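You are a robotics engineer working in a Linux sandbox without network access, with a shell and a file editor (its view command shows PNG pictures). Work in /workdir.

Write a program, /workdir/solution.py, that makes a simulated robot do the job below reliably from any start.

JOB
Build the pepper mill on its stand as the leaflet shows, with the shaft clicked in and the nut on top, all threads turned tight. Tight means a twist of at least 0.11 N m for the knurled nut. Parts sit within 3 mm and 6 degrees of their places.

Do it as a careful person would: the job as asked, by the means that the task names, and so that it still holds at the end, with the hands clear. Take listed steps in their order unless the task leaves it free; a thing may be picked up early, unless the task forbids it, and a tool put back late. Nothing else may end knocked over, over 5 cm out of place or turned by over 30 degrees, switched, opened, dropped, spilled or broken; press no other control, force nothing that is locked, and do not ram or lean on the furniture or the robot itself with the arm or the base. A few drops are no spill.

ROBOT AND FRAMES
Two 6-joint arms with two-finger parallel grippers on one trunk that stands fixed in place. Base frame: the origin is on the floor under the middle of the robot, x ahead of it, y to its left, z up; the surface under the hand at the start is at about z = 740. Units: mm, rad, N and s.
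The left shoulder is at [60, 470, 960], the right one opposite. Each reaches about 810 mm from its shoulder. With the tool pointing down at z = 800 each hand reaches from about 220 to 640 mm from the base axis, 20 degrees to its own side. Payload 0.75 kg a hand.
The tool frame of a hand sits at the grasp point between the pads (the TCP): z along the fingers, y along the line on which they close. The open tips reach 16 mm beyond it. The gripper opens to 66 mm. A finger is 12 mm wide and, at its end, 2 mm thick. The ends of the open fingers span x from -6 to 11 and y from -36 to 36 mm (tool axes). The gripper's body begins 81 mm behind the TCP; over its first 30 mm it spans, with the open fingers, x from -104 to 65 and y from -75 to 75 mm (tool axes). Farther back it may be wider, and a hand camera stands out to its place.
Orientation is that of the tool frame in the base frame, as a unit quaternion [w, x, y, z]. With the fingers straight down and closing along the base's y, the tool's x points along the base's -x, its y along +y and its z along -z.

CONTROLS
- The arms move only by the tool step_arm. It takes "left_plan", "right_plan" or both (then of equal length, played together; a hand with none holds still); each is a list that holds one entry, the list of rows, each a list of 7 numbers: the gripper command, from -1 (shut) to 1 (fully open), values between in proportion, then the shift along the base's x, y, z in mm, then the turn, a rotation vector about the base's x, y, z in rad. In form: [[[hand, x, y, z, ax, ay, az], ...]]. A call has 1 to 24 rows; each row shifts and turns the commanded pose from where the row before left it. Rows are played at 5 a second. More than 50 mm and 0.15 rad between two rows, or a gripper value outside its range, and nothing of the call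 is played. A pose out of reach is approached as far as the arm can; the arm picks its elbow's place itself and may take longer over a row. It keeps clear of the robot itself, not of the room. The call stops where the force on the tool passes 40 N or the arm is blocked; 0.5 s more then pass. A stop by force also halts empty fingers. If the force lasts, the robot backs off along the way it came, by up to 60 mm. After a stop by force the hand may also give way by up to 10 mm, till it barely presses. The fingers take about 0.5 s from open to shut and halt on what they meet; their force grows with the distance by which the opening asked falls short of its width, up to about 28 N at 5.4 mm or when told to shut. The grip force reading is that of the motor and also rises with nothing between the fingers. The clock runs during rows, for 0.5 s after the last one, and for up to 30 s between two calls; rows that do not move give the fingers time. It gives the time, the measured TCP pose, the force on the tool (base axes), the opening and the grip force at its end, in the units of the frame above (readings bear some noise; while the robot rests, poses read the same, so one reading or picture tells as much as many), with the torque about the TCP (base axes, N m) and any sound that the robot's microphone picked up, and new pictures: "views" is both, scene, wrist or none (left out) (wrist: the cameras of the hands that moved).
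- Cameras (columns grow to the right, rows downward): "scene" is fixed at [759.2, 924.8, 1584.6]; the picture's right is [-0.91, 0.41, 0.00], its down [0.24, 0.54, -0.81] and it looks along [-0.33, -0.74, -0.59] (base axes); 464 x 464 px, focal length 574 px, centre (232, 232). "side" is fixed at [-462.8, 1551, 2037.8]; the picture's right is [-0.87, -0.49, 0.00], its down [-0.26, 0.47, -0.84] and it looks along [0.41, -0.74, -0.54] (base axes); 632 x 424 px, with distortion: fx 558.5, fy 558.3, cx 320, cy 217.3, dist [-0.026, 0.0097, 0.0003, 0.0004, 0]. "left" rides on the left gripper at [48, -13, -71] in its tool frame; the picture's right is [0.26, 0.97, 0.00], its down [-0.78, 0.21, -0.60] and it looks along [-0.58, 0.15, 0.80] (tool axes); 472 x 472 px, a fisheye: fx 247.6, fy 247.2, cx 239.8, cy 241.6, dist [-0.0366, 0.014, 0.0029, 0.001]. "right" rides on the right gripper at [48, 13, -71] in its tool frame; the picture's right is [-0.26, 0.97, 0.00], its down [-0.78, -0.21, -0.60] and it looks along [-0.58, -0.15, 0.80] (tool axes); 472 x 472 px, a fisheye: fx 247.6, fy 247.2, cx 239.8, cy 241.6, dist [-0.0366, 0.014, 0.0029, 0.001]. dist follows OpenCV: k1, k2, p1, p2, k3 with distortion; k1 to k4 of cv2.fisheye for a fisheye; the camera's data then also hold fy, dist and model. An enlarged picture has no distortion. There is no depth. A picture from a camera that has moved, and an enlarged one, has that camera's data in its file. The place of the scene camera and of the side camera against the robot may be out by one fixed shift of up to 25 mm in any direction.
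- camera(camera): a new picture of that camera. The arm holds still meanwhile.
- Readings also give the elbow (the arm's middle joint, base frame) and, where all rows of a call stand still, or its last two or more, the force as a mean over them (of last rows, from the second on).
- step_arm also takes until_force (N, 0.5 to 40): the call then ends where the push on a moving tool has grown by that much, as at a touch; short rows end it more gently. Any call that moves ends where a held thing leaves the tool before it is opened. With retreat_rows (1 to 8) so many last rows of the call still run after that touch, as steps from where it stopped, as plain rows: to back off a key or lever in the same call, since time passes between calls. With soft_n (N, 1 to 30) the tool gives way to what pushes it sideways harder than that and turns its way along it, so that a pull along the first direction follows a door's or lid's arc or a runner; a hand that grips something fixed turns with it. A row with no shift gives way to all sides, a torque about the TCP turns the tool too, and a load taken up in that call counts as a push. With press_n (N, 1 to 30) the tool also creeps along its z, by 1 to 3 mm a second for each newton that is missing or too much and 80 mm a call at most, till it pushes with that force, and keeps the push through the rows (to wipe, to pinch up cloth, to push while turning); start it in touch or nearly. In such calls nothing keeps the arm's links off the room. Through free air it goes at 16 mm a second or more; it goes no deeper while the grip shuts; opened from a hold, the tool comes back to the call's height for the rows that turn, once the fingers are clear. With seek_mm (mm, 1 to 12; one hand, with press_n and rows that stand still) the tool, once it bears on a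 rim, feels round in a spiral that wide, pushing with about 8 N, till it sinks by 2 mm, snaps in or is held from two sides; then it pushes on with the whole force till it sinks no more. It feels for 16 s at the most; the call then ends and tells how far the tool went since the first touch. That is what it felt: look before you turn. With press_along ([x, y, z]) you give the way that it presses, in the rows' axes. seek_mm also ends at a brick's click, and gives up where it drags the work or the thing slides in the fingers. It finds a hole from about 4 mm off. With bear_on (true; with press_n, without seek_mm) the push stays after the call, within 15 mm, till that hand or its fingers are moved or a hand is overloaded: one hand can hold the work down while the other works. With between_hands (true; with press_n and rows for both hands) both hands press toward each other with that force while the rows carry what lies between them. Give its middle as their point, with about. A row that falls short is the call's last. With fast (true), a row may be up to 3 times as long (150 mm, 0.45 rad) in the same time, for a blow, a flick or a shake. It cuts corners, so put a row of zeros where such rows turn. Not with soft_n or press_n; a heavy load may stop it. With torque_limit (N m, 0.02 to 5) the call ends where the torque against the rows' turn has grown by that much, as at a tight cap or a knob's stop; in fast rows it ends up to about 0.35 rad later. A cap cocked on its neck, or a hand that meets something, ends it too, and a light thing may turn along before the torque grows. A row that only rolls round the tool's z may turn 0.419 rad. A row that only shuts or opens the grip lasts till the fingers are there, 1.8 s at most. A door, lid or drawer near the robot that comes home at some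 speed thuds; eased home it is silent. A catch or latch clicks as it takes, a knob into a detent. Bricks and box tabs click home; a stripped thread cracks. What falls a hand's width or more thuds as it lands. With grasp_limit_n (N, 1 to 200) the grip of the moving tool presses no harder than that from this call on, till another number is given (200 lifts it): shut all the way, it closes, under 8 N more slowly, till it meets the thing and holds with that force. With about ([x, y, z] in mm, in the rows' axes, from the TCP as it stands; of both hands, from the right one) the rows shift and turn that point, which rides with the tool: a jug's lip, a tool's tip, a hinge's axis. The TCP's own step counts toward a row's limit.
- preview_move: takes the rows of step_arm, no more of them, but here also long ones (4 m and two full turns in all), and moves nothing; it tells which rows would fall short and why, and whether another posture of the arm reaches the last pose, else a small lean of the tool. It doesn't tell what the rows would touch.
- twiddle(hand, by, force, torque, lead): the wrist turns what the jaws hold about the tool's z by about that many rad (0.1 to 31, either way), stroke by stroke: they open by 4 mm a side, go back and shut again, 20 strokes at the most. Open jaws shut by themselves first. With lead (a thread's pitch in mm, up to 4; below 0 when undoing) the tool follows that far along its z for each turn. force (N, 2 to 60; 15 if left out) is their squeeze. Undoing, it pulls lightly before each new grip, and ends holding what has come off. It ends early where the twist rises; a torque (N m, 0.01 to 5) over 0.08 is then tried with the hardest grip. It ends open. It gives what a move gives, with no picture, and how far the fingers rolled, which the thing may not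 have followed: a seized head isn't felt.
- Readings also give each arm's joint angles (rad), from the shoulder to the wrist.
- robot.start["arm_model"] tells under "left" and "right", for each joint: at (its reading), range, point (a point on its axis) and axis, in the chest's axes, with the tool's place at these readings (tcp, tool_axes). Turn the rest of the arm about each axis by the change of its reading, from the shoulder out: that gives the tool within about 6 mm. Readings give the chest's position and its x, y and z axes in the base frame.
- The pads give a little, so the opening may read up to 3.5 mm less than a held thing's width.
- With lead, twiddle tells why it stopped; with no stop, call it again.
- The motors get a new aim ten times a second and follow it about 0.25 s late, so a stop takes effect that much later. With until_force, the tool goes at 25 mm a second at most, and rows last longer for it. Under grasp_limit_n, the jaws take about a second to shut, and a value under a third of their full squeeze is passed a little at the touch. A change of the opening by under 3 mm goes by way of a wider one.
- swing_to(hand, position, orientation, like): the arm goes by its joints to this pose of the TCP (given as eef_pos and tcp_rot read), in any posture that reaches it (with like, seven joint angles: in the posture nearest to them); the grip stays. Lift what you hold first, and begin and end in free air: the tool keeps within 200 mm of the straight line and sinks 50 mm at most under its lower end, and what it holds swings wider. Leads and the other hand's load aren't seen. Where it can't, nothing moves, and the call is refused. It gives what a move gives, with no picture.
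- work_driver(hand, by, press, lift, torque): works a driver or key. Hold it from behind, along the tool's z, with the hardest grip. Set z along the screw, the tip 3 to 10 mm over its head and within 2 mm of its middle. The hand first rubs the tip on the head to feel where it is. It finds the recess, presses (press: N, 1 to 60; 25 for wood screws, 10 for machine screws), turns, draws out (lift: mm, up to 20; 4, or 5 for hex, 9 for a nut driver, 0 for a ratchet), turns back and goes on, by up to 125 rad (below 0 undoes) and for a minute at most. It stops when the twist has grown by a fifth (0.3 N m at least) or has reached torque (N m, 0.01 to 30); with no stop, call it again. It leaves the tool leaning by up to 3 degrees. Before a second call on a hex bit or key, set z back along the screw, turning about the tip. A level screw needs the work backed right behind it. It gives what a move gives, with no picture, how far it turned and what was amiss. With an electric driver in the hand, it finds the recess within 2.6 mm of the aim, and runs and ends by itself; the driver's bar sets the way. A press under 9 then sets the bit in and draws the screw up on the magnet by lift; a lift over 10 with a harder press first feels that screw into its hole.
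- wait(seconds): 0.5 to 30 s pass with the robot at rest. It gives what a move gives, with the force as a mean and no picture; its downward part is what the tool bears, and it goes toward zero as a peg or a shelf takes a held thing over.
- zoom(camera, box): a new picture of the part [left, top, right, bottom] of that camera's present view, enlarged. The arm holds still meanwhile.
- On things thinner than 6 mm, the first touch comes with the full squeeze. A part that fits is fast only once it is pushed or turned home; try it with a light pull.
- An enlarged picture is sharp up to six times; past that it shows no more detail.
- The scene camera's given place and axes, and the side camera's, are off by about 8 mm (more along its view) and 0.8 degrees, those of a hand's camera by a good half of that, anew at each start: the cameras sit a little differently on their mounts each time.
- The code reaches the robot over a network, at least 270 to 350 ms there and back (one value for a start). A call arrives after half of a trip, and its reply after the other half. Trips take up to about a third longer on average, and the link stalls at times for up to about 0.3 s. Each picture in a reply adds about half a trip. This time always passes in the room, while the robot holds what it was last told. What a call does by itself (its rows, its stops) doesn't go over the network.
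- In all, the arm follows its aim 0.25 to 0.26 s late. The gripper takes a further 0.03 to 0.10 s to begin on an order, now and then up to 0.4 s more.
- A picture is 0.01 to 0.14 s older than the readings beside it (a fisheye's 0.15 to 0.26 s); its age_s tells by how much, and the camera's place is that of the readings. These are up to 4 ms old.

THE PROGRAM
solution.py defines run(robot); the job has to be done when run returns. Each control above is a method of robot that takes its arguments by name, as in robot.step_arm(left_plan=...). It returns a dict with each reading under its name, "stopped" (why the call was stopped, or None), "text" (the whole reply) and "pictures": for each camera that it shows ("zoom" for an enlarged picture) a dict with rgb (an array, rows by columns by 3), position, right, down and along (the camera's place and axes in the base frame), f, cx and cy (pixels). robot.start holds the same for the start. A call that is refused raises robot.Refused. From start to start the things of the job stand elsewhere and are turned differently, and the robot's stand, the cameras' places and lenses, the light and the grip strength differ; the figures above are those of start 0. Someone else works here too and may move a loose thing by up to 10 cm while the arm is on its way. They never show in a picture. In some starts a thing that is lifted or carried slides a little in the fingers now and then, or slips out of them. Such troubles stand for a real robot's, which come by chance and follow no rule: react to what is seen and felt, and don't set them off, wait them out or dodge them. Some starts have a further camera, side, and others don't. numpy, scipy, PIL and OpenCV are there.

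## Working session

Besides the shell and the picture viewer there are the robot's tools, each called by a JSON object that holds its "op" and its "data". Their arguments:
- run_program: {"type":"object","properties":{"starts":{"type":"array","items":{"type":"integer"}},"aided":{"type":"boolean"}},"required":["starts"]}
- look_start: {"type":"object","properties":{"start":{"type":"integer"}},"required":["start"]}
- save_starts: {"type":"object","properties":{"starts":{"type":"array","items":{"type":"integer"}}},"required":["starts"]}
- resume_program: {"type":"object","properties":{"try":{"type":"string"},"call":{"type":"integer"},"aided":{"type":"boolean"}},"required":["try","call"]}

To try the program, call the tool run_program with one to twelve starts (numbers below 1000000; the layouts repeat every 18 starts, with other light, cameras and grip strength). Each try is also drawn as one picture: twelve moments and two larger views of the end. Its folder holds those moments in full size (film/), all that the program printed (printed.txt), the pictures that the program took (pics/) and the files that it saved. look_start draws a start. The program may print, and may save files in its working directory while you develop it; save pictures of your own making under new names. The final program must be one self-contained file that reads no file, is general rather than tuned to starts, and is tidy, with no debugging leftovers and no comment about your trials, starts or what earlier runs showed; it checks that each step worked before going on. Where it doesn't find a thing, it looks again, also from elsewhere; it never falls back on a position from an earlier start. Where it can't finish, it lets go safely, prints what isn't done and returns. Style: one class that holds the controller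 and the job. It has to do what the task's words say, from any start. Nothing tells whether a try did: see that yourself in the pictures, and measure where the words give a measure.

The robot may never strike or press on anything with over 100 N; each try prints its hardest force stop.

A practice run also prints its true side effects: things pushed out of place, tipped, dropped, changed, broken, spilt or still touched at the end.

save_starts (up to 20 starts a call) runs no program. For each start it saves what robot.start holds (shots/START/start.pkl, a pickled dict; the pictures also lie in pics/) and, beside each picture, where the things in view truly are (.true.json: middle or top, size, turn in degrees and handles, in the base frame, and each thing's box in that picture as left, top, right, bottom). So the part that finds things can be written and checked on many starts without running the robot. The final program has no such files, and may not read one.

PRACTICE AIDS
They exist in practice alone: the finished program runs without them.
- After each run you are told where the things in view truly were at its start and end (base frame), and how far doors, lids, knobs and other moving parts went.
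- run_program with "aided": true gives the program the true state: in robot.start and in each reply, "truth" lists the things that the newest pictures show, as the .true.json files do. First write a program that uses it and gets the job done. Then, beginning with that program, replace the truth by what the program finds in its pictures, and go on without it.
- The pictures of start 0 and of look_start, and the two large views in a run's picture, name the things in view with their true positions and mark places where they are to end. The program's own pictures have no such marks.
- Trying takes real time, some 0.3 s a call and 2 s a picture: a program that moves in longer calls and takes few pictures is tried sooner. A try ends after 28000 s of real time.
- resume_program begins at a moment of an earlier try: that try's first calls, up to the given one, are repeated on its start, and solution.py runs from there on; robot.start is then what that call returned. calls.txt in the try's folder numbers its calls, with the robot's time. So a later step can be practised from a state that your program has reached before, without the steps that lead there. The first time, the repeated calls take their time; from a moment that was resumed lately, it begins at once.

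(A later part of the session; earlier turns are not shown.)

```bash
cd /workdir; cat src/c_shape.py src/d_parts.py
```

```text
# ------------------------------------------------------------------ shapes and their edges

GRAIN = 0.25
RING = np.linspace(0, 2 * np.pi, 64, endpoint=False)


# A finger's corners, from its pad outward: as the room that it needs, and as the camera sees it.
FINGER = np.array([(x, y, z) for z, *xs, thick in ((16.5, -4.5, 10, 3.5), (-62, -20, 29, 26))
                   for x in xs for y in (0, thick)])
FINGER_PLANES = np.unique(ConvexHull([(-2.3, 0, 16.3), (9.6, 0, 16.3), (-2.3, 1.8, 16.3), (9.6, 1.8, 16.3),
                                      (-19.5, 2.5, -62), (28, 11, -62), (-19.5, 32, -62), (28, 32, -62)]
                                     ).equations.round(4), axis=0)


def revolved(r, z, angle):
    return np.stack(np.broadcast_arrays(r * np.cos(angle), r * np.sin(angle), z), -1)


def square(width, z, depth=None):
    """The corners of a closed level rectangle round the axis."""
    x, y = width / 2, (depth or width) / 2
    return [(x, y, z), (-x, y, z), (-x, -y, z), (x, -y, z), (x, y, z)]


def solid(outline, wires=(), plain=(), clear=False):
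    """A turned part from its half section (r, z; counter-clockwise), with straight edges (wires) added.

    Sides of the section listed in plain hide what lies behind them but show no edge of their own.
    """
    outline = np.reshape(outline, (-1, 2)).astype(float)
    sides = np.roll(outline, -1, 0) - outline
    normals = unit(sides[:, ::-1] * [1, -1])
    sharp = (normals * np.roll(normals, 1, 0)).sum(1) < 0.82
    blended = unit(normals + np.roll(normals, 1, 0))
    skin = []
    for k, side in enumerate(sides):
        if k not in plain and max(outline[k, 0], outline[k, 0] + side[0]) > 0:
            ends = [normals[k] if sharp[n] else blended[n] for n in (k, (k + 1) % len(sides))]
            share = np.linspace(0, 1, int(np.linalg.norm(side) / np.clip(outline[:, 0].max() / 10, 0.6, 2)) + 2)[:, None]
            skin.append(np.hstack([outline[k] + share * side, unit(ends[0] * (1 - share) + ends[1] * share),
                                   k + 0 * share]))
    edges, tangents = [np.zeros((0, 3))], [np.zeros((0, 3))]
    for k, (r, z) in enumerate(outline):
        if sharp[k] and r > 0 and not {k, (k - 1) % len(sides)} & set(plain):
            around = RING[::1 if r > 9 else 2]
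            edges.append(revolved(r, z, around))
            tangents.append(revolved(1, 0, around + np.pi / 2))
    for wire in wires:
        for a, b in itertools.pairwise(np.array(wire, float)):
            count = int(np.clip(np.linalg.norm(b - a) / 1.2, 2, 40))
            edges.append(a + (b - a) * np.linspace(0.12, 0.88, count)[:, None])
            tangents.append(np.tile(unit(b - a), (count, 1)))
    radius, height = outline.max(0)
    section = np.zeros((int(height / GRAIN) + 6, int(radius / GRAIN) + 4), np.uint8)
    cv2.fillPoly(section, [np.round((outline / GRAIN + [0, 2]) * 16).astype(np.int32)], 1, shift=4)
    section = cv2.erode(section, np.ones((5, 5))).astype(bool) & (not clear)
    return SimpleNamespace(outline=outline, radius=radius, height=height, section=section, wired=len(wires) > 0,
                           skin=np.vstack(skin + [np.zeros((0, 5))]), edges=np.vstack(edges),
                           tangents=np.vstack(tangents))


def hidden_by(shape, frame, points, eye):
    """Which points the shape hides from the eye."""
    local, eye = apply(inverse(frame), points), apply(inverse(frame), eye)
    rays = unit(eye - local)
    top = (shape.height * (rays[:, 2] > 0) - local[:, 2]) / (rays[:, 2] + 1e-9)
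    flat = (rays[:, :2] ** 2).sum(1) + 1e-9
    nearest = -(local[:, :2] * rays[:, :2]).sum(1) / flat
    chord = np.sqrt(np.maximum(nearest ** 2 - ((local[:, :2] ** 2).sum(1) - shape.radius ** 2) / flat, 0))
    first = np.maximum.reduce([nearest - chord, top - shape.height / (np.abs(rays[:, 2]) + 1e-9), 0 * top + 0.6])
    last = np.maximum(np.minimum(nearest + chord, top), first)
    steps = first[:, None] + (last - first)[:, None] * np.linspace(0, 1, 28) ** 1.5
    x, y, z = (local[:, k, None] + rays[:, k, None] * steps for k in range(3))
    rows, columns = shape.section.shape
    return shape.section[np.clip(z / GRAIN + 2.5, 0, rows - 1).astype(int),
                         np.minimum(np.sqrt(x * x + y * y) / GRAIN + 0.5, columns - 1).astype(int)].any(1)


def behind_fingers(view, points):
    """Which points the fingers of the hand that took the view hide."""
    back = inverse(view["tool"])
    local, eye = apply(back, points), apply(back, view["frame"][:3, 3])
    hidden = np.zeros(local.shape[:-1], bool)
    for side in (1, -1):
        normals = FINGER_PLANES[:, :3] * [1, side, 1]
        levels = FINGER_PLANES[:, 3] - FINGER_PLANES[:, 1] * (view["opening"] / 2 + 0.5 + 0.8 * side)
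        near, far = normals @ eye + levels, local @ normals.T + levels
        cut = near / (near - far + 1e-9)
        hidden |= np.where(far < near, cut, 0).max(-1) < np.where(far >= near, cut, 1).min(-1).clip(max=1)
    return hidden


def in_picture(view, pixels, border=3):
    return ((pixels > border) & (pixels < np.array(view["rgb"].shape[1::-1]) - 1 - border)).all(-1)


def in_sight(view, points):
    """Which points the view shows, clear of the fingers and of what they hold."""
    flat = np.reshape(points, (-1, 3))
    clear = in_picture(view, project(view, flat)) & ~behind_fingers(view, flat)
    clear &= np.linalg.norm(flat - view["frame"][:3, 3], axis=1) > 45
    for shape, frame in view.get("blockers", ()):
        clear &= ~hidden_by(shape, frame, flat, view["frame"][:3, 3])
    return clear.reshape(np.shape(points)[:-1])


def free_pixels(view):
    """A mask of the pixels that show the room and not the hand."""
    rows, columns = view["rgb"].shape[:2]
    rays = bearings(view, np.dstack(np.meshgrid(np.arange(2, columns, 4), np.arange(2, rows, 4))))
    points = apply(view["frame"], rays * 300)
    free = ~behind_fingers(view, points) & (apply(inverse(view["tool"]), points)[..., 2] > 0) & (rays[..., 2] > 0.45)
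    return cv2.resize(cv2.erode(free.astype(np.uint8), np.ones((7, 7))), (columns, rows),
                      interpolation=cv2.INTER_NEAREST)


def contour(shape, eye):
    """Points where the shape's skin turns away from the eye, and their tangents, in its own frame."""
    r, z, out, up, side = shape.skin.T
    distance, bearing = np.hypot(eye[0], eye[1]) + 1e-6, np.arctan2(eye[1], eye[0])
    level = up * (eye[2] - z) - out * r
    cosine = -level / (out * distance + 1e-9)
    rows = np.flatnonzero(np.abs(cosine) < 1)
    facing = level[:, None] + out[:, None] * distance * np.cos(RING)
    k, n = np.nonzero((facing[:-1] * facing[1:] < 0) & (side[:-1] == side[1:])[:, None])
    share = (facing[k, n] / (facing[k, n] - facing[k + 1, n]))[:, None]
    spots = np.vstack([shape.skin[rows], shape.skin[rows], shape.skin[k] * (1 - share) + shape.skin[k + 1] * share])
    angles = bearing + np.r_[np.arccos(cosine[rows]), -np.arccos(cosine[rows]), RING[n]]
    points = revolved(spots[:, 0], spots[:, 1], angles)
    return points, unit(np.cross(revolved(spots[:, 2], spots[:, 3], angles), eye - points))


def visible_edges(shape, frame, view):
    """The edges that the view should show: points (base frame), their pixels and their normals there."""
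    eye = view["frame"][:3, 3]
    points, tangents = contour(shape, apply(inverse(frame), eye))
    points = apply(frame, np.vstack([points, shape.edges]))
    tangents = np.vstack([tangents, shape.tangents]) @ frame[:3, :3].T
    keep = in_sight(view, points) & (np.abs((unit(points - eye) * tangents).sum(1)) < 0.97)
    keep[keep] = ~hidden_by(shape, frame, points[keep], eye)
    points, pixels = points[keep], project(view, points[keep])
    along = unit(project(view, points + 0.05 * tangents[keep]) - pixels)
    return points, pixels, along[:, ::-1] * [1, -1]


# ------------------------------------------------------------------ fitting shapes to pictures


def redrawn(view, key, draw, factor=1.0):
    """The view with its picture changed by draw, and scaled by the factor."""
    if key not in view:
        view[key] = {k: v for k, v in view.items() if isinstance(k, str) and k not in ("slopes", "maps")}
        view[key].update({k: view[k] * factor for k in ("f", "fy", "cx", "cy") if k in view}, rgb=draw(view["rgb"]))
    return view[key]


def shrunk(view, point, size):
    """The view at about so many mm a pixel at this point."""
    factor = 2 ** (round(3 * np.log2(pixel_size(view, point) / size)) / 3)
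    return view if factor > 0.75 else redrawn(view, ("shrunk", factor), lambda rgb: cv2.resize(
        rgb, None, fx=factor, fy=factor, interpolation=cv2.INTER_AREA), factor)


def slopes_of(view):
    """The colour gradients of a view, in hundredths of what counts as a faint edge."""
    if "slopes" not in view:
        tone = cv2.GaussianBlur(np.log(view["rgb"].astype(np.float32) + 30), (0, 0), 1.0)
        slopes = [cv2.Sobel(tone, -1, n, 1 - n) for n in (1, 0)]
        faint = 2.5 * np.median(np.sqrt(sum((s * s).sum(-1) for s in slopes))) + 0.03
        view["slopes"] = [(s * (100 / faint)).astype(np.int16) for s in slopes]
    return view["slopes"]


def edge_strength(by_x, by_y, nx, ny):
    """How strongly the gradients speak for an edge with this normal; 1 for a faint one."""
    power = ((by_x * nx + by_y * ny) ** 2).sum(-1) - 2 * ((by_y * nx - by_x * ny) ** 2).sum(-1)
    return np.maximum(power, 0) / 10000


def edge_pull(view, pixels, normals, reach):
    """For each edge point, how far along its normal (pixels) the picture's edge lies, and how surely."""
    steps = np.arange(-int(2.5 * reach) - 2, int(2.5 * reach) + 3)
    spots = pixels[:, None] + steps[:, None] * normals[:, None]
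    power = edge_strength(*(sample(s, spots) for s in slopes_of(view)), *normals.T[:, :, None, None])
    before, here, after = (np.sqrt(power[:, k:power.shape[1] - 2 + k]) for k in range(3))
    peak = (here > before) & (here >= after)
    offset = steps[1:-1] + peak * (after - before) / (4 * here - 2 * before - 2 * after + 1e-6)
    weight = peak * here ** 2 / (1 + here ** 2) * np.exp(-0.5 * (offset / reach) ** 2)
    sure = weight.max(1)
    weight = weight * np.sqrt(here)
    return (weight * offset).sum(1) / (weight.sum(1) + 1e-9), sure


def pixel_size(view, point):
    return np.linalg.norm(point - view["frame"][:3, 3], axis=-1) / view["f"]


def fit(shape, frame, views, prior=None, reaches=(1.6, 1.2, 0.9, 0.7, 0.5, 0.4, 0.3, 0.3), slack=0.002):
    """Moves the frame till the shape's edges lie on those of the views, whose aim may be out by slack (rad).

    The prior gives, for a frame, its misfits in units of their tolerance. The search reaches so many mm,
    round by round. Gives the frame and the share of its edges that the views bear out.
    """
    probes = np.diag([0.05, 0.05, 0.05, 0.002, 0.002, 0.002])
    stiffness = np.repeat([1 / (slack * view["f"]) ** 2 for view in views], 2)
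    aims, shares = np.zeros(len(stiffness)), []
    for reach in reaches:
        normal, pull = np.diag(np.r_[0.01, 0.01, 0.01, 8, 8, 8, stiffness]), np.r_[np.zeros(6), -stiffness * aims]
        moves = np.array([nudged(frame, probe) for probe in probes])
        shares = []
        for n, view in enumerate(views):
            points, pixels, normals = visible_edges(shape, frame, view)
            if len(points) < 12:
                continue
            size = pixel_size(view, points.mean(0))
            offset, sure = edge_pull(view, pixels + aims[2 * n:2 * n + 2], normals, max(reach / size, 0.9))
            slope = np.zeros((len(points), len(pull)))
            moved = project(view, apply(moves @ inverse(frame), points)) - pixels
            slope[:, :6] = (moved * normals).sum(-1).T / np.diag(probes)
            slope[:, 6 + 2 * n:8 + 2 * n] = normals
            weight = sure * min(1, 60 / len(points)) / (0.2 + (0.15 / size) ** 2)
            normal += slope.T @ (slope * weight[:, None])
            pull += 1.4 * slope.T @ (weight * offset)
            shares.append(sure)
        if prior is not None:
            misfit = np.atleast_1d(prior(frame))
            slope = (np.array([np.atleast_1d(prior(move)) for move in moves]) - misfit).T / np.diag(probes)
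            normal[:6, :6] += slope.T @ slope
            pull[:6] -= slope.T @ misfit
        step = np.linalg.solve(normal, pull)
        frame, aims = nudged(frame, step[:6]), aims + step[6:]
    return frame, float(np.concatenate(shares).mean()) if shares else 0.0


def edge_maps(view):
    """For eight directions of the normal, how surely (in per cent) each pixel lies on such an edge."""
    if "maps" not in view:
        maps = []
        for angle in np.arange(8, dtype=np.float32) * np.float32(np.pi / 8):
            power = edge_strength(*slopes_of(view), np.cos(angle), np.sin(angle))
            strength = power / (0.6 + power)
            maps.append(strength - 0.8 * cv2.GaussianBlur(strength, (0, 0), 6))
        view["maps"] = np.rint(100 * np.array(maps)).astype(np.int8)
    return view["maps"]


def sweep(shape, frame, views, shifts, doubt=30):
    """How well the views bear out the shape's edges at each of these shifts of the frame.

    So many edge points (doubt) are counted as missing, so that a pose that shows more edges wins.
    """
    total, count = np.zeros(len(shifts)), 0
    for view in views:
        points, pixels, normals = visible_edges(shape, frame, view)
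        if len(points) == 0:
            continue
        middle = points.mean(0)
        moved = np.rint(project(view, middle + shifts) - project(view, middle)).astype(np.int32)
        pixels, maps = np.rint(pixels).astype(np.int32), edge_maps(view)
        layer = np.rint(np.arctan2(normals[:, 1], normals[:, 0]) * 8 / np.pi).astype(np.int32) % 8
        rows, columns = maps.shape[1:]
        start = np.unique((layer * rows + pixels[:, 1]) * columns + pixels[:, 0])
        some = start[::len(start) // 110 + 1, None]
        total += maps.take(some + (moved[:, 1] * columns + moved[:, 0]), mode="clip").mean(0) * len(start)
        count += len(start)
    return total / (count + doubt) / 100


# ------------------------------------------------------------------ the parts

TABLE = 740.0
BOARD = 10.0
SOCKET = [16.7, 5, 20.8, 5, 20.8, 0]
ROD = 5.2


def spigot(z):
    return [20.3, z, 20.3, z + 4, 19.3, z + 5, 16.7, z + 5]


SHAPES = {
    "stand": solid([0, 0, 89, 0, 89, 22, 0, 22], [square(15.2, 22), square(138.5, 22, 108.5)], (0, 1, 2), True),
    "shaft": solid([0, 0, 7, 0, 7, 10, 26, 10, 26, 14, 9, 14, 6.5, 28, 2.6, 28, 2.6, 205, 2.5, 205, 2.5, 219,
                    1.6, 220, 0, 220],
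                   [[(x, y, z), (x, y, z + 35)] for x, y, _ in square(ROD, 0)[:4] for z in range(30, 205, 35)]
                   + [square(ROD, 205)], (1, 6, 7, 8)),
    "ring": solid([9.5, 0.9, 12, 0, 13.5, 0, 16, 0.9, 16, 13.1, 13.5, 14, 12, 14, 9.5, 13.1]),
    "spring": solid([4.5, 0.5, 5.9, 0.5, 5.9, 21.3, 4.5, 21.3]),
    "foot": solid([16.7, 0, 27.8, 0, 28.2, 4, 28.2, 25, 27.4, 32, 25.7, 35, 23.7, 36] + spigot(36)),
    "band": solid(SOCKET + [26, 0, 27.3, 2.5, 27.8, 7, 27.3, 11, 25.8, 13.6] + spigot(14)),
    "waist": solid(SOCKET + [26.6, 0, 23.4, 10, 22.3, 22.5, 23.1, 35, 25.7, 45] + spigot(45)),
    "window": solid(SOCKET + [26.8, 0, 26.8, 24, 20.3, 24, 20.3, 29, 16.7, 29], clear=True),
    "shoulder": solid(SOCKET + [26.7, 0, 27.7, 5, 28.1, 10, 27.5, 18, 25.4, 26, 23.2, 29, 21.3, 30, 17.7, 30,
                                16.7, 29]),
    "bush": solid([4.1, 0, 15.6, 0, 15.6, 8, 19.5, 8, 19.5, 15.3, 18, 16, 4.1, 16]),
    "plate": solid([2.8, 0, 13, 0, 13, 3, 7, 3, 7, 11.6, 5.5, 12, 2.8, 12], [square(5.7, 12), square(5.7, 0)], (6,)),
    "head": solid([4, 5, 14, 5, 14, 0, 20, 0, 24.3, 4.5, 26.9, 12, 27.9, 19, 27.2, 27.5, 24.6, 34, 20.4, 40,
                   14, 44.3, 9, 46, 4, 46]),
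    "nut": solid([2.7, 1.2, 3.8, 0, 7, 0, 7, 3.8, 10.8, 3.8, 10.8, 12.8, 10, 13.2, 9, 16.2, 4.6, 17.6, 0, 18,
                  0, 12, 2.7, 12]),
}
# The order of the leaflet, and how high each part sits on the shaft (the shaft: on the stand).
SEATS = {"shaft": 12, "ring": 14, "spring": 28, "foot": 14, "band": 50, "waist": 64, "window": 109,
         "shoulder": 133, "bush": 155, "plate": 171, "head": 163, "nut": 209}
# The parts that fit the shaft closely, and how far over their base the bore begins.
BORES = {"spring": 0, "bush": 0, "plate": 0, "head": 12}
TIP = solid([0, 185, 2.6, 185, 2.6, 205, 2.5, 205, 2.5, 219, 1.6, 220, 0, 220],
            [[(x, y, 185), (x, y, 205)] for x, y, _ in square(ROD, 0)[:4]] + [square(ROD, 205)], (0, 1, 2))
HOLE = solid([0, 0, 11, 0, 11, 22, 0, 22], [square(15.2, 22)], (0, 1, 2), True)
# The shaft as it blocks the view.
SCREEN = solid([0, 8, 27, 8, 27, 16, 10, 16, 5.5, 32, 5.5, 222, 0, 222])
BOARD_EDGES = solid([0, 0, 175, 0, 175, BOARD, 0, BOARD], [square(300, BOARD, 180)], (0, 1, 2), True)
BLOCK_EDGES = solid([0, 0, 40, 0, 40, 12, 0, 12], [square(56, 12), square(15.2, 12)], (0, 1, 2), True)
# What stands on the works board: place, half width and height.
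BOARD_FITTINGS = ((103, 43, 28, 12), (104, -42, 2, 12), (-94, -48, 3, 12))

# Brightness, redness and blueness of each part against the table, and how widely they vary.
COLOURS = {
    "stand": (-0.27, -0.19, 0.25, 1), "shaft": (-0.05, -0.15, 0.18, 2), "ring": (0.22, -0.135, 0.16, 1),
    "spring": (-0.2, -0.1, 0.14, 1.2), "foot": (-0.52, 0.06, 0.03, 1.2), "band": (0.27, -0.04, -0.04, 1),
    "waist": (-0.55, 0.38, -0.2, 1.2), "window": (0.33, -0.07, 0.115, 1), "shoulder": (-0.45, 0.19, 0.28, 1.3),
    "bush": (-0.7, -0.155, 0.2, 1), "plate": (-0.15, 0.09, -0.72, 1.2), "head": (-0.2, 0.38, -0.2, 1),
    "nut": (0.0, -0.14, 0.18, 1.2)}
# The edge score of a good match, from afar and from near by.
GOOD_SCORES = {
    "stand": (0.5, 0.38), "shaft": (0.38, 0.38), "ring": (0.49, 0.38), "spring": (0.36, 0.25), "foot": (0.33, 0.34),
    "band": (0.36, 0.33), "waist": (0.34, 0.31), "window": (0.19, 0.22), "shoulder": (0.36, 0.3), "bush": (0.5, 0.33),
    "plate": (0.4, 0.33), "head": (0.39, 0.29), "nut": (0.39, 0.25)}

SEARCH_ORDER = ("ring", "bush", "plate", "shoulder", "head", "waist", "band", "foot", "stand", "shaft", "window",
                "nut", "spring")
# The score of a sighting that was measured from near by.
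MEASURED = 2.0
```

```bash
cd /workdir; cat src/e_find.py
```

```text
# ------------------------------------------------------------------ finding the parts


def middle_of(shape, frame):
    return apply(frame, [0, 0, min(shape.height / 2, 25)])


def lowest(shape, frame):
    """The height of the part's lowest point; of a long part, that of its heavy end."""
    r, z = shape.outline[shape.outline[:, 1] < 60].T
    return (frame[2, 3] + z * frame[2, 2] - r * np.hypot(*frame[2, :2])).min()


def resting_poses(name):
    """Lists of the ways in which a part may rest, its middle over the origin: the likely ones first."""
    shape = SHAPES[name]

    def ways(tilts, bearings, floors, yaws=(0,)):
        frames = []
        for tilt, bearing, floor, yaw in itertools.product(tilts, RING[::64 // bearings], floors, yaws):
            frame = spin(2, bearing) @ spin(1, np.radians(tilt)) @ spin(2, np.radians(yaw))
            frames.append(shift(*-middle_of(shape, frame)[:2], TABLE + floor - lowest(shape, frame)) @ frame)
        return frames

    if name == "stand":
        return [ways([0], 1, [0], range(0, 180, 4))]
    standing = ways([0], 1, [0, BOARD])
    if name == "shaft":
        return [standing, ways([93, 100, 108], 64, [0]) + ways([95], 64, [BOARD]) + ways([25, 50], 32, [0])]
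    if name == "spring":
        return [standing, ways([90], 32, [0, BOARD])]
    slopes = np.degrees(np.arcsin(np.minimum(BOARD / shape.radius * np.array([0.6, 0.9]), 0.7)))
    return [standing + ways(slopes, 8, [0]) + ways([180], 1, [0, BOARD]),
            ways([90], 16, [0, BOARD]) + ways(180 - slopes, 8, [0])]


def at_rest(shape, frame):
    """The misfit of a part against the table or the board under it."""
    low = lowest(shape, frame) - TABLE
    return (low - BOARD * (low > BOARD / 2)) / 2.5


def level_at(height):
    """The prior for a thing that lies flat at this height."""
    return lambda frame: np.r_[(frame[2, 3] - height) / 1.5, frame[:2, 2] / 0.002]


def near(expected, distance, angle):
    """The prior for a thing within so many mm and rad of the expected pose."""
    return lambda frame: gap(expected, frame) / np.r_[np.ones(3) * distance, np.ones(3) * angle]


def best_views(views, spot, count):
    """The views that show this spot most sharply."""
    around = spot + revolved(25, 0, RING[::16])
    views = [view for view in views if in_sight(view, around).sum() >= 3]
    return sorted(views, key=lambda view: pixel_size(view, spot))[:count]


def locate(name, spot, views, frames, within, coarse=1.4):
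    """The best fit of a part near the spot, starting from these poses. Gives its score and its frame."""
    shape = SHAPES[name]
    steps = np.arange(-within, within + 0.1, coarse)
    shifts = np.array([(x, y, 0) for x in steps for y in steps if np.hypot(x, y) <= within + 0.1])
    small = [shrunk(view, spot, coarse) for view in views]
    guesses = []
    for frame in frames:
        frame = shift(spot[0], spot[1]) @ frame
        scores = sweep(shape, frame, small, shifts)
        guesses.append((scores.max(), shift(*shifts[scores.argmax()]) @ frame))
    results = []
    for _, frame in sorted(guesses, key=lambda guess: -guess[0])[:3]:
        frame, _ = fit(shape, frame, views, lambda f: at_rest(shape, f), (1.8, 1.4, 1.0, 0.7, 0.5))
        results.append((sweep(shape, frame, views, np.zeros((1, 3)))[0], frame))
    return max(results, key=lambda result: result[0])


def evidence(shape, frame, views):
    """How much of the shape's edges the views show, each allowed a small error of its aim."""
    total = 0.0
    for view in views:
        view = shrunk(view, frame[:3, 3], 0.25)
        steps = np.arange(-2, 3) * max(pixel_size(view, frame[:3, 3]), 0.25)
        nearby = np.array([(x, y, 0) for x in steps for y in steps]) @ view["frame"][:3, :3].T
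        total += sweep(shape, frame, [view], nearby, 100).max()
    return total / len(views)


def best_turn(shape, frame, views, prior):
    """Finds how a part with a square hole or rod is turned about its axis."""
    frames = [frame @ spin(2, yaw) for yaw in np.radians(np.arange(-45, 45, 7.5))]
    frames.sort(key=lambda frame: -evidence(shape, frame, views))
    frames = [fit(shape, frame, views, prior, (0.7, 0.5, 0.4, 0.3, 0.3))[0] for frame in frames[:3]]
    return max(frames, key=lambda frame: evidence(shape, frame, views))


def ball(across, up, step):
    """Shifts on a grid, so far across and so far up and down."""
    steps = np.arange(-int(across / step), int(across / step) + 1) * step
    return np.array([(x, y, z) for x in steps for y in steps for z in np.linspace(-up, up, int(up / step * 1.3) + 1)
                     if np.hypot(x, y) <= across])


def search(shape, frames, views, shifts, size, prior, count):
    """Sweeps each pose over the views at so many mm a pixel and fits the best: (evidence, pose), best first."""
    small = [shrunk(view, middle_of(shape, frames[0]), size) for view in views]
    finer = [shrunk(view, middle_of(shape, frames[0]), size / 2) for view in views]
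    guesses = []
    for frame in frames:
        scores = sweep(shape, frame, small, shifts, 150)
        guesses.append((scores.max(), shift(*shifts[scores.argmax()]) @ frame))
    fits = [fit(shape, frame, finer, prior, np.array([2, 1.5, 1.1, 0.8, 0.6, 0.5]) * size)[0]
            for _, frame in sorted(guesses, key=lambda guess: -guess[0])[:count]]
    return sorted(((evidence(shape, frame, views), frame) for frame in fits), key=lambda result: -result[0])


def refit(shape, frames, views, prior, across, up, slack=0.0004):
    """The best fit near these poses, of which the first is the expected one: its evidence and its pose."""
    size = float(np.clip(shape.radius / 40, 0.25, 0.5))
    small = [shrunk(view, apply(frames[0], shape.outline[:, 1].max() * UP), size) for view in views]
    shifts, starts = ball(across, up, 1.6 * size), []
    for frame in frames:
        scores = sweep(shape, frame, small, shifts, 100)
        for _ in range(4):
            best = scores.argmax()
            starts.append((scores[best], shift(*shifts[best]) @ frame))
            scores[np.linalg.norm((shifts - shifts[best]) * [1, 1, 0.5], axis=1) < 1.5] = -1
    starts = frames[:1] + [frame for _, frame in sorted(starts, key=lambda start: -start[0])[:4]]
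    fits = [fit(shape, frame, views, prior, np.array([3, 2.4, 1.8, 1.3, 1, 0.8, 0.7]) * size, slack)[0] for frame in starts]
    results = [(evidence(shape, frame, views), frame) for frame in fits]
    return max(results, key=lambda result: result[0] - 0.003 * (prior(result[1]) ** 2).sum())


def tipped(shape, frame, angles):
    """The pose, and the same tipped to all sides about the part's middle."""
    middle = shift(z=min(shape.height / 2, 25))
    return [frame] + [frame @ middle @ pose(turn=revolved(np.radians(angle), 0, bearing)) @ inverse(middle)
                      for angle in angles for bearing in RING[::8]]


def measure(name, guess, views, within=14.0):
    """The pose of a resting part from close views; it lies within so many mm of the guess."""
    shape, spot = SHAPES[name], middle_of(SHAPES[name], guess)
    size = float(np.clip(shape.radius / 16, 0.6, 0.9))
    frames = [guess] + [shift(*spot[:2]) @ frame for frame in sum(resting_poses(name), [])]

    def prior(frame):
        return at_rest(shape, frame)

    results, plain = [], views
    if name == "spring":
        views = [metal_in(view, spot) for view in views]
    for attitude in range(3):
        group = [frame for frame in frames if round(lean_of(frame) / 90) == attitude]
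        if group:
            _, frame = search(shape, group, views, ball(within, 4, 1.4 * size), size, prior, 6)[0]
            score, frame = search(shape, tipped(shape, frame, (6, 12)), views, ball(4, 4, size), 0.8 * size, prior, 3)[0]
            results.append((score * (1 if lean_of(frame) < 60 else 0.85), frame))
    frame = max(results, key=lambda result: result[0])[1]
    square_lean = 90 * round(lean_of(frame) / 90)
    squarely = abs(lean_of(frame) - square_lean) < (20 if name == "spring" else 2 if name == "shaft" else 5)

    def final_prior(f):
        return np.r_[prior(f), squarely * (f[2:3, 2] if square_lean == 90 else f[:2, 2]) / 0.004]

    frame, _ = fit(shape, frame, views if square_lean == 90 else plain, final_prior, (0.8, 0.6, 0.5, 0.4, 0.3, 0.3))
    return best_turn(shape, frame, views, final_prior) if name in KEYED else frame


def tones(view, pixels):
    """Brightness, redness and blueness of pixels, against those of the table."""
    tone = np.log(sample(view["rgb"], pixels) + 8.0) - view["wood"]
    return np.stack([tone[..., 1], tone[..., 0] - tone[..., 1], tone[..., 2] - tone[..., 1]], -1)


def all_tones(view):
    return tones(view, np.dstack(np.indices(view["rgb"].shape[:2])[::-1]))


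def greyness(view):
    """How surely each pixel shows grey metal and not wood."""
    tone = all_tones(view)
    return np.clip((tone[..., 2] - tone[..., 1] - 0.08) / 0.2, 0, 1) * np.clip(2 * tone[..., 0] + 1.8, 0, 1)


def metal_in(view, point):
    """The view as a mask of grey metal, with the gaps between a coil's turns filled in."""
    def draw(_):
        size = 2 * round(1.3 / pixel_size(view, point)) + 1
        grey = cv2.morphologyEx(greyness(view), cv2.MORPH_CLOSE, cv2.getStructuringElement(cv2.MORPH_ELLIPSE, (size, size)))
        return np.dstack([80 + 50 * grey] * 3).astype(np.uint8)

    return redrawn(view, ("metal",), draw)


def colour_of(shape, frame, views):
    """The part's usual tones in the views."""
    r, z = shape.skin[:, :2].T if len(shape.skin) else (np.array([20.0, 35.0, 50.0]), np.full(3, shape.height))
    points = apply(frame, revolved(r[:, None], z[:, None], RING[::4]).reshape(-1, 3))
    found = [np.zeros((0, 3))]
    for view in views:
        seen = in_sight(view, points) & ~hidden_by(shape, frame, points, view["frame"][:3, 3])
        if seen.any():
            found.append(tones(view, project(view, points[seen])[None])[0])
    return np.median(np.vstack(found), axis=0) if len(found) > 1 else np.full(3, 9.0)


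def table_tone(view, tint=None):
    """The logarithm of the table's colour in this view; the tint is that of the camera's other views."""
    spots = np.dstack(np.meshgrid(np.arange(300, 700, 6), np.arange(-700, 700, 6), TABLE)).reshape(-1, 3)
    pixels = project(view, spots[in_sight(view, spots)])
    if len(pixels) < 200:
        pixels = np.argwhere(free_pixels(view))[::20, ::-1]
    tone = np.log(sample(view["rgb"], pixels[None, :30000])[0] + 8.0)
    chroma = tone - tone[:, 1:2]
    tint = np.median(chroma, axis=0) if tint is None else tint
    woody = np.argsort(np.abs(chroma - tint).sum(1))[:len(tone) // 4 + 1]
    return tint + np.median(tone[woody, 1])


def colour_miss(name, tone):
    *usual, doubt = COLOURS[name]
    spread = np.array([0.2, 0.03, 0.035]) + np.abs(usual) * [0, 0.15, 0.15]
    return (((tone - usual) / (spread * doubt)) ** 2).sum(-1)


def match(name, frame, views, close):
    """How much the views show this part in this pose: nearly 1 where it is, under a half where it is not."""
    shape = SHAPES[name]
    if not close:
        edges = np.mean([sweep(shape, frame, [view], ball(1.2, 0, 0.8)).max() for view in views[:1] + views])
    elif name == "spring" and lean_of(frame) > 45:
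        edges = evidence(shape, frame, [metal_in(view, frame[:3, 3]) for view in views])
    else:
        edges = evidence(shape, frame, views)
    miss = colour_miss(name, colour_of(shape, frame, views))
    return min(edges / GOOD_SCORES[name][close], 1.1) - 0.3 * np.log(1 + miss / 4)


# ------------------------------------------------------------------ the map of the table

CELL = 2.0
CELLS = np.dstack(np.meshgrid(np.arange(170, 800, CELL), np.arange(-800, 800, CELL), TABLE + 5,
                              indexing="ij"))


def cell_of(points):
    cell = np.rint((np.asarray(points)[..., :2] - CELLS[0, 0, :2]) / CELL).astype(int)
    return np.clip(cell[..., 0], 0, CELLS.shape[0] - 1), np.clip(cell[..., 1], 0, CELLS.shape[1] - 1)


def disc(radius):
    size = 2 * int(round(radius / CELL)) + 1
    return cv2.getStructuringElement(cv2.MORPH_ELLIPSE, (size, size))


def on_map(view, image):
    """An image of the view's size laid on the table; NaN where the view shows none of it."""
    pixels = project(view, CELLS)
    laid = sample(image.astype(np.float32), pixels)
    laid[~(in_picture(view, pixels) & (sample(free_pixels(view), pixels) > 0))] = np.nan
    return laid


def table_tones(views):
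    """The tones of each cell of the table, as most of the views show them."""
    layers = np.sort([on_map(view, all_tones(view)) for view in views], axis=0)
    middle = np.maximum(np.isfinite(layers).sum(0, keepdims=True) - 1, 0) // 2
    return np.nan_to_num(np.take_along_axis(layers, middle, 0)[0], nan=3.0)


def box(frame, half_x, half_y, radius, height):
    """An obstacle: an upright prism on a rectangle that is rounded out by the radius."""
    corners = apply(frame, list(itertools.product(*[(-size, size) for size in (half_x + radius, half_y + radius)],
                                                  (0, height))))
    return SimpleNamespace(back=inverse(frame), half=(half_x, half_y), radius=radius, height=height,
                           low=corners.min(0), high=corners.max(0))


def distance_to(obstacle, points):
    local = apply(obstacle.back, points)
    x, y = (np.abs(local[..., k]) - obstacle.half[k] for k in range(2))
    beside = np.hypot(np.maximum(x, 0), np.maximum(y, 0)) + np.minimum(np.maximum(x, y), 0) - obstacle.radius
    return np.maximum(beside, np.abs(local[..., 2] - obstacle.height / 2) - obstacle.height / 2)


def find_boards(tone, views):
    """The frames of the two boards, which are paler and yellower than the table."""
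    pale = 4 * (-tone[..., 1] - tone[..., 2]) + tone[..., 0]
    woody = (np.abs(tone[..., 1:]).max(-1) < 0.25) & (tone[..., 0] > -0.4)
    pale = np.where(woody, np.clip(pale, -0.3, 1.0), 0).astype(np.float32)
    x, y = np.indices((201, 201)) * CELL - 100 * CELL
    yaws, scores, boards = np.radians(np.arange(0, 180, 2)), [], []
    for yaw in yaws:
        out = np.maximum(np.abs(x * np.cos(yaw) + y * np.sin(yaw)) - 150,
                         np.abs(y * np.cos(yaw) - x * np.sin(yaw)) - 90)
        kernel = np.where(np.abs(out) < 14, -np.sign(out), 0).astype(np.float32)
        scores.append(cv2.filter2D(pale, -1, kernel, borderType=cv2.BORDER_CONSTANT))
    scores = np.array(scores)
    for _ in range(2):
        k, i, j = np.unravel_index(scores.argmax(), scores.shape)
        scores[:, np.linalg.norm(CELLS - CELLS[i, j], axis=-1) < 200] = 0
        frame = shift(*CELLS[i, j, :2], TABLE) @ spin(2, yaws[k])
        boards.append(fit(BOARD_EDGES, frame, views, level_at(TABLE), (6, 5, 4, 3, 2, 1.5, 1))[0])
    return boards


def board_obstacles(boards, views):
    """Boxes for the boards and for the fittings of the one that shows the block."""
    nearby = np.array([(x, y, 0) for x in range(-4, 5) for y in range(-4, 5)])

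    def shows_block(top):
        block = top @ shift(*BOARD_FITTINGS[0][:2])
        return sweep(BLOCK_EDGES, block, best_views(views, block[:3, 3], 2), nearby).max()

    top = max((board @ shift(z=BOARD) @ spin(2, turn) for board in boards for turn in (0, np.pi)), key=shows_block)
    return ([box(board, 150, 90, 2, BOARD) for board in boards]
            + [box(top @ shift(x, y), half, half, 2, height) for x, y, half, height in BOARD_FITTINGS])


def table_map(views):
    """The table's cells, the boards, and the middles and heights of the large things on it."""
    tone = table_tones(views)
    wood = (np.abs(tone[..., 1:]).max(-1) < 0.14) & (tone[..., 0] > -0.7)
    broad = cv2.morphologyEx(wood.astype(np.uint8), cv2.MORPH_OPEN, disc(24))
    table = cv2.fillConvexPoly(np.zeros_like(broad), cv2.convexHull(cv2.findNonZero(broad)), 1)
    boards = board_obstacles(find_boards(tone, views), views)
    other = (~wood | (tone[..., 0] > 0.33)) & (cv2.erode(table, disc(6), borderValue=1) > 0)
    other = (other & (np.minimum(*(distance_to(board, CELLS) for board in boards[:2])) > 1)).astype(np.uint8)
    large = cv2.morphologyEx(cv2.morphologyEx(other, cv2.MORPH_CLOSE, disc(6)), cv2.MORPH_OPEN, disc(14))
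    count, labels, facts, _ = cv2.connectedComponentsWithStats(large)
    heights, middles = np.zeros(table.shape, np.float32), []
    for n in range(1, count):
        blob = labels == n
        if facts[n, cv2.CC_STAT_AREA] * CELL ** 2 > 6000:
            rise = 2.5 * CELL * ndimage.distance_transform_edt(blob) * blob[-12:].any()
            heights[blob] = np.minimum(45 + rise, 275)[blob]
            middles.append(CELLS[blob].mean(0))
    return SimpleNamespace(table=table > 0, boards=boards, heights=heights, middles=middles)


def ground_levels(ground, stand):
    """The height that the hand must stay above at each cell, apart from the parts and the boards."""
    heights = ground.heights * (distance_to(box(stand @ shift(z=-50), 70, 55, 25, 100), CELLS) > 0)
    table = cv2.dilate(ground.table.astype(np.uint8), disc(20))
    return np.where(table | (CELLS[..., 0] > 330), TABLE + cv2.dilate(heights, disc(14)), TABLE - 60)


def likely_spots(views, ground):
    """Places on the table that edges run round or that are grey, the clearest first."""
    clearness = np.zeros(CELLS.shape[:2], np.float32)
    for view in views:
        by_x, by_y = (slope / np.float32(100) for slope in slopes_of(view))
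        xx, xy, yy = [(a * b).sum(-1) * free_pixels(view) for a, b in ((by_x, by_x), (by_x, by_y), (by_y, by_y))]
        size = (view["frame"][2, 3] - TABLE - 20) / view["f"]
        y, x = np.indices((2 * int(32 / size) + 1,) * 2, np.float32) - int(32 / size)
        radius, angle = np.hypot(x, y) * size, 2 * np.arctan2(y, x)

        def mean_over(field, inner, outer, wave=1.0):
            ring = (radius >= inner) & (radius < outer)
            return cv2.filter2D(field, -1, wave * ring / ring.sum(), borderType=cv2.BORDER_CONSTANT)

        power, grey = 0.25 + xx + yy, greyness(view) * free_pixels(view)
        responses = [mean_over(grey, 0, 7) - 1.5 * mean_over(grey, 14, 22),
                     mean_over(grey, 0, 20) - 1.5 * mean_over(grey, 29, 32)]
        for inner, outer, gain in ((3, 9, 0.7), (7, 20, 1.0), (15, 30, 1.4)):
            responses.append(gain * (mean_over((xx - yy) / power, inner, outer, np.cos(angle))
                                     + mean_over(2 * xy / power, inner, outer, np.sin(angle))))
        clearness = np.fmax(clearness, on_map(view, np.max(responses, axis=0)))
    clearness *= cv2.erode(ground.table.astype(np.uint8), disc(4)) & (ground.heights < 50)
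    peaks = (clearness == cv2.dilate(clearness, disc(18))) & (clearness > 0.2)
    return CELLS[peaks][np.argsort(-clearness[peaks])][:45] + [0, 0, 10]


def sightings(name, spots, views, frames):
    """Matches of a part at those of the spots that show enough of its colour."""
    found = []
    patch = np.dstack(np.meshgrid(np.arange(-24, 25, 1.5), np.arange(-24, 25, 1.5), 0))
    for spot in spots:
        sharp = best_views(views, spot, 3)
        if sharp:
            area = (colour_miss(name, tones(sharp[0], project(sharp[0], spot + patch))) < 7).sum() * 1.5 ** 2
            if area > min(0.5 * SHAPES[name].radius ** 2, 120):
                _, frame = locate(name, spot, sharp, frames, 30 if name == "shaft" else 22)
                found.append(SimpleNamespace(name=name, frame=frame, score=match(name, frame, sharp, False)))
    return [sighting for sighting in found if sighting.score > 0.2]


def covers(name, frame, spot, margin):
    """Whether the spot lies on this part, seen from above."""
    shape = SHAPES[name]
    reach = 52 if name == "stand" else shape.radius
    return np.linalg.norm((middle_of(shape, frame) - spot)[:2]) < reach + margin


def clash(first, second):
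    """Whether two sightings are of one and the same thing."""
    return any(covers(a.name, a.frame, middle_of(SHAPES[b.name], b.frame), 4)
               for a, b in ((first, second), (second, first)))


def share_out(found):
    """One sighting for each part, no two of the same thing, so that they match best in all."""
    things, best = [], {}
    for sighting in sorted(found, key=lambda sighting: -sighting.score):
        k = next((k for k, thing in enumerate(things) if clash(thing, sighting)), len(things))
        things += [sighting] * (k == len(things))
        best.setdefault((list(SHAPES).index(sighting.name), k), sighting)
    scores = np.zeros((len(SHAPES), len(things)))
    for cell, sighting in best.items():
        scores[cell] = sighting.score ** 2
    cells = zip(*linear_sum_assignment(scores, maximize=True))
    return {best[cell].name: best[cell] for cell in cells if cell in best}


def identify(names, spots, views, found):
    """Adds sightings of these parts to those found; unlikely poses are tried for those that match badly."""
    found = list(found)
    for stage in (0, 1):
        for name in names:
            sure = [s for s in share_out(found).values() if s.score > (0.72 if stage else 1.5 if name in (
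                "spring", "nut") else 0.85)]
            if name not in [s.name for s in sure] and stage < len(resting_poses(name)):
                vacant = [spot for spot in spots if not any(covers(s.name, s.frame, spot, 3) for s in sure)]
                found += sightings(name, vacant, views, resting_poses(name)[stage])
    return found
```

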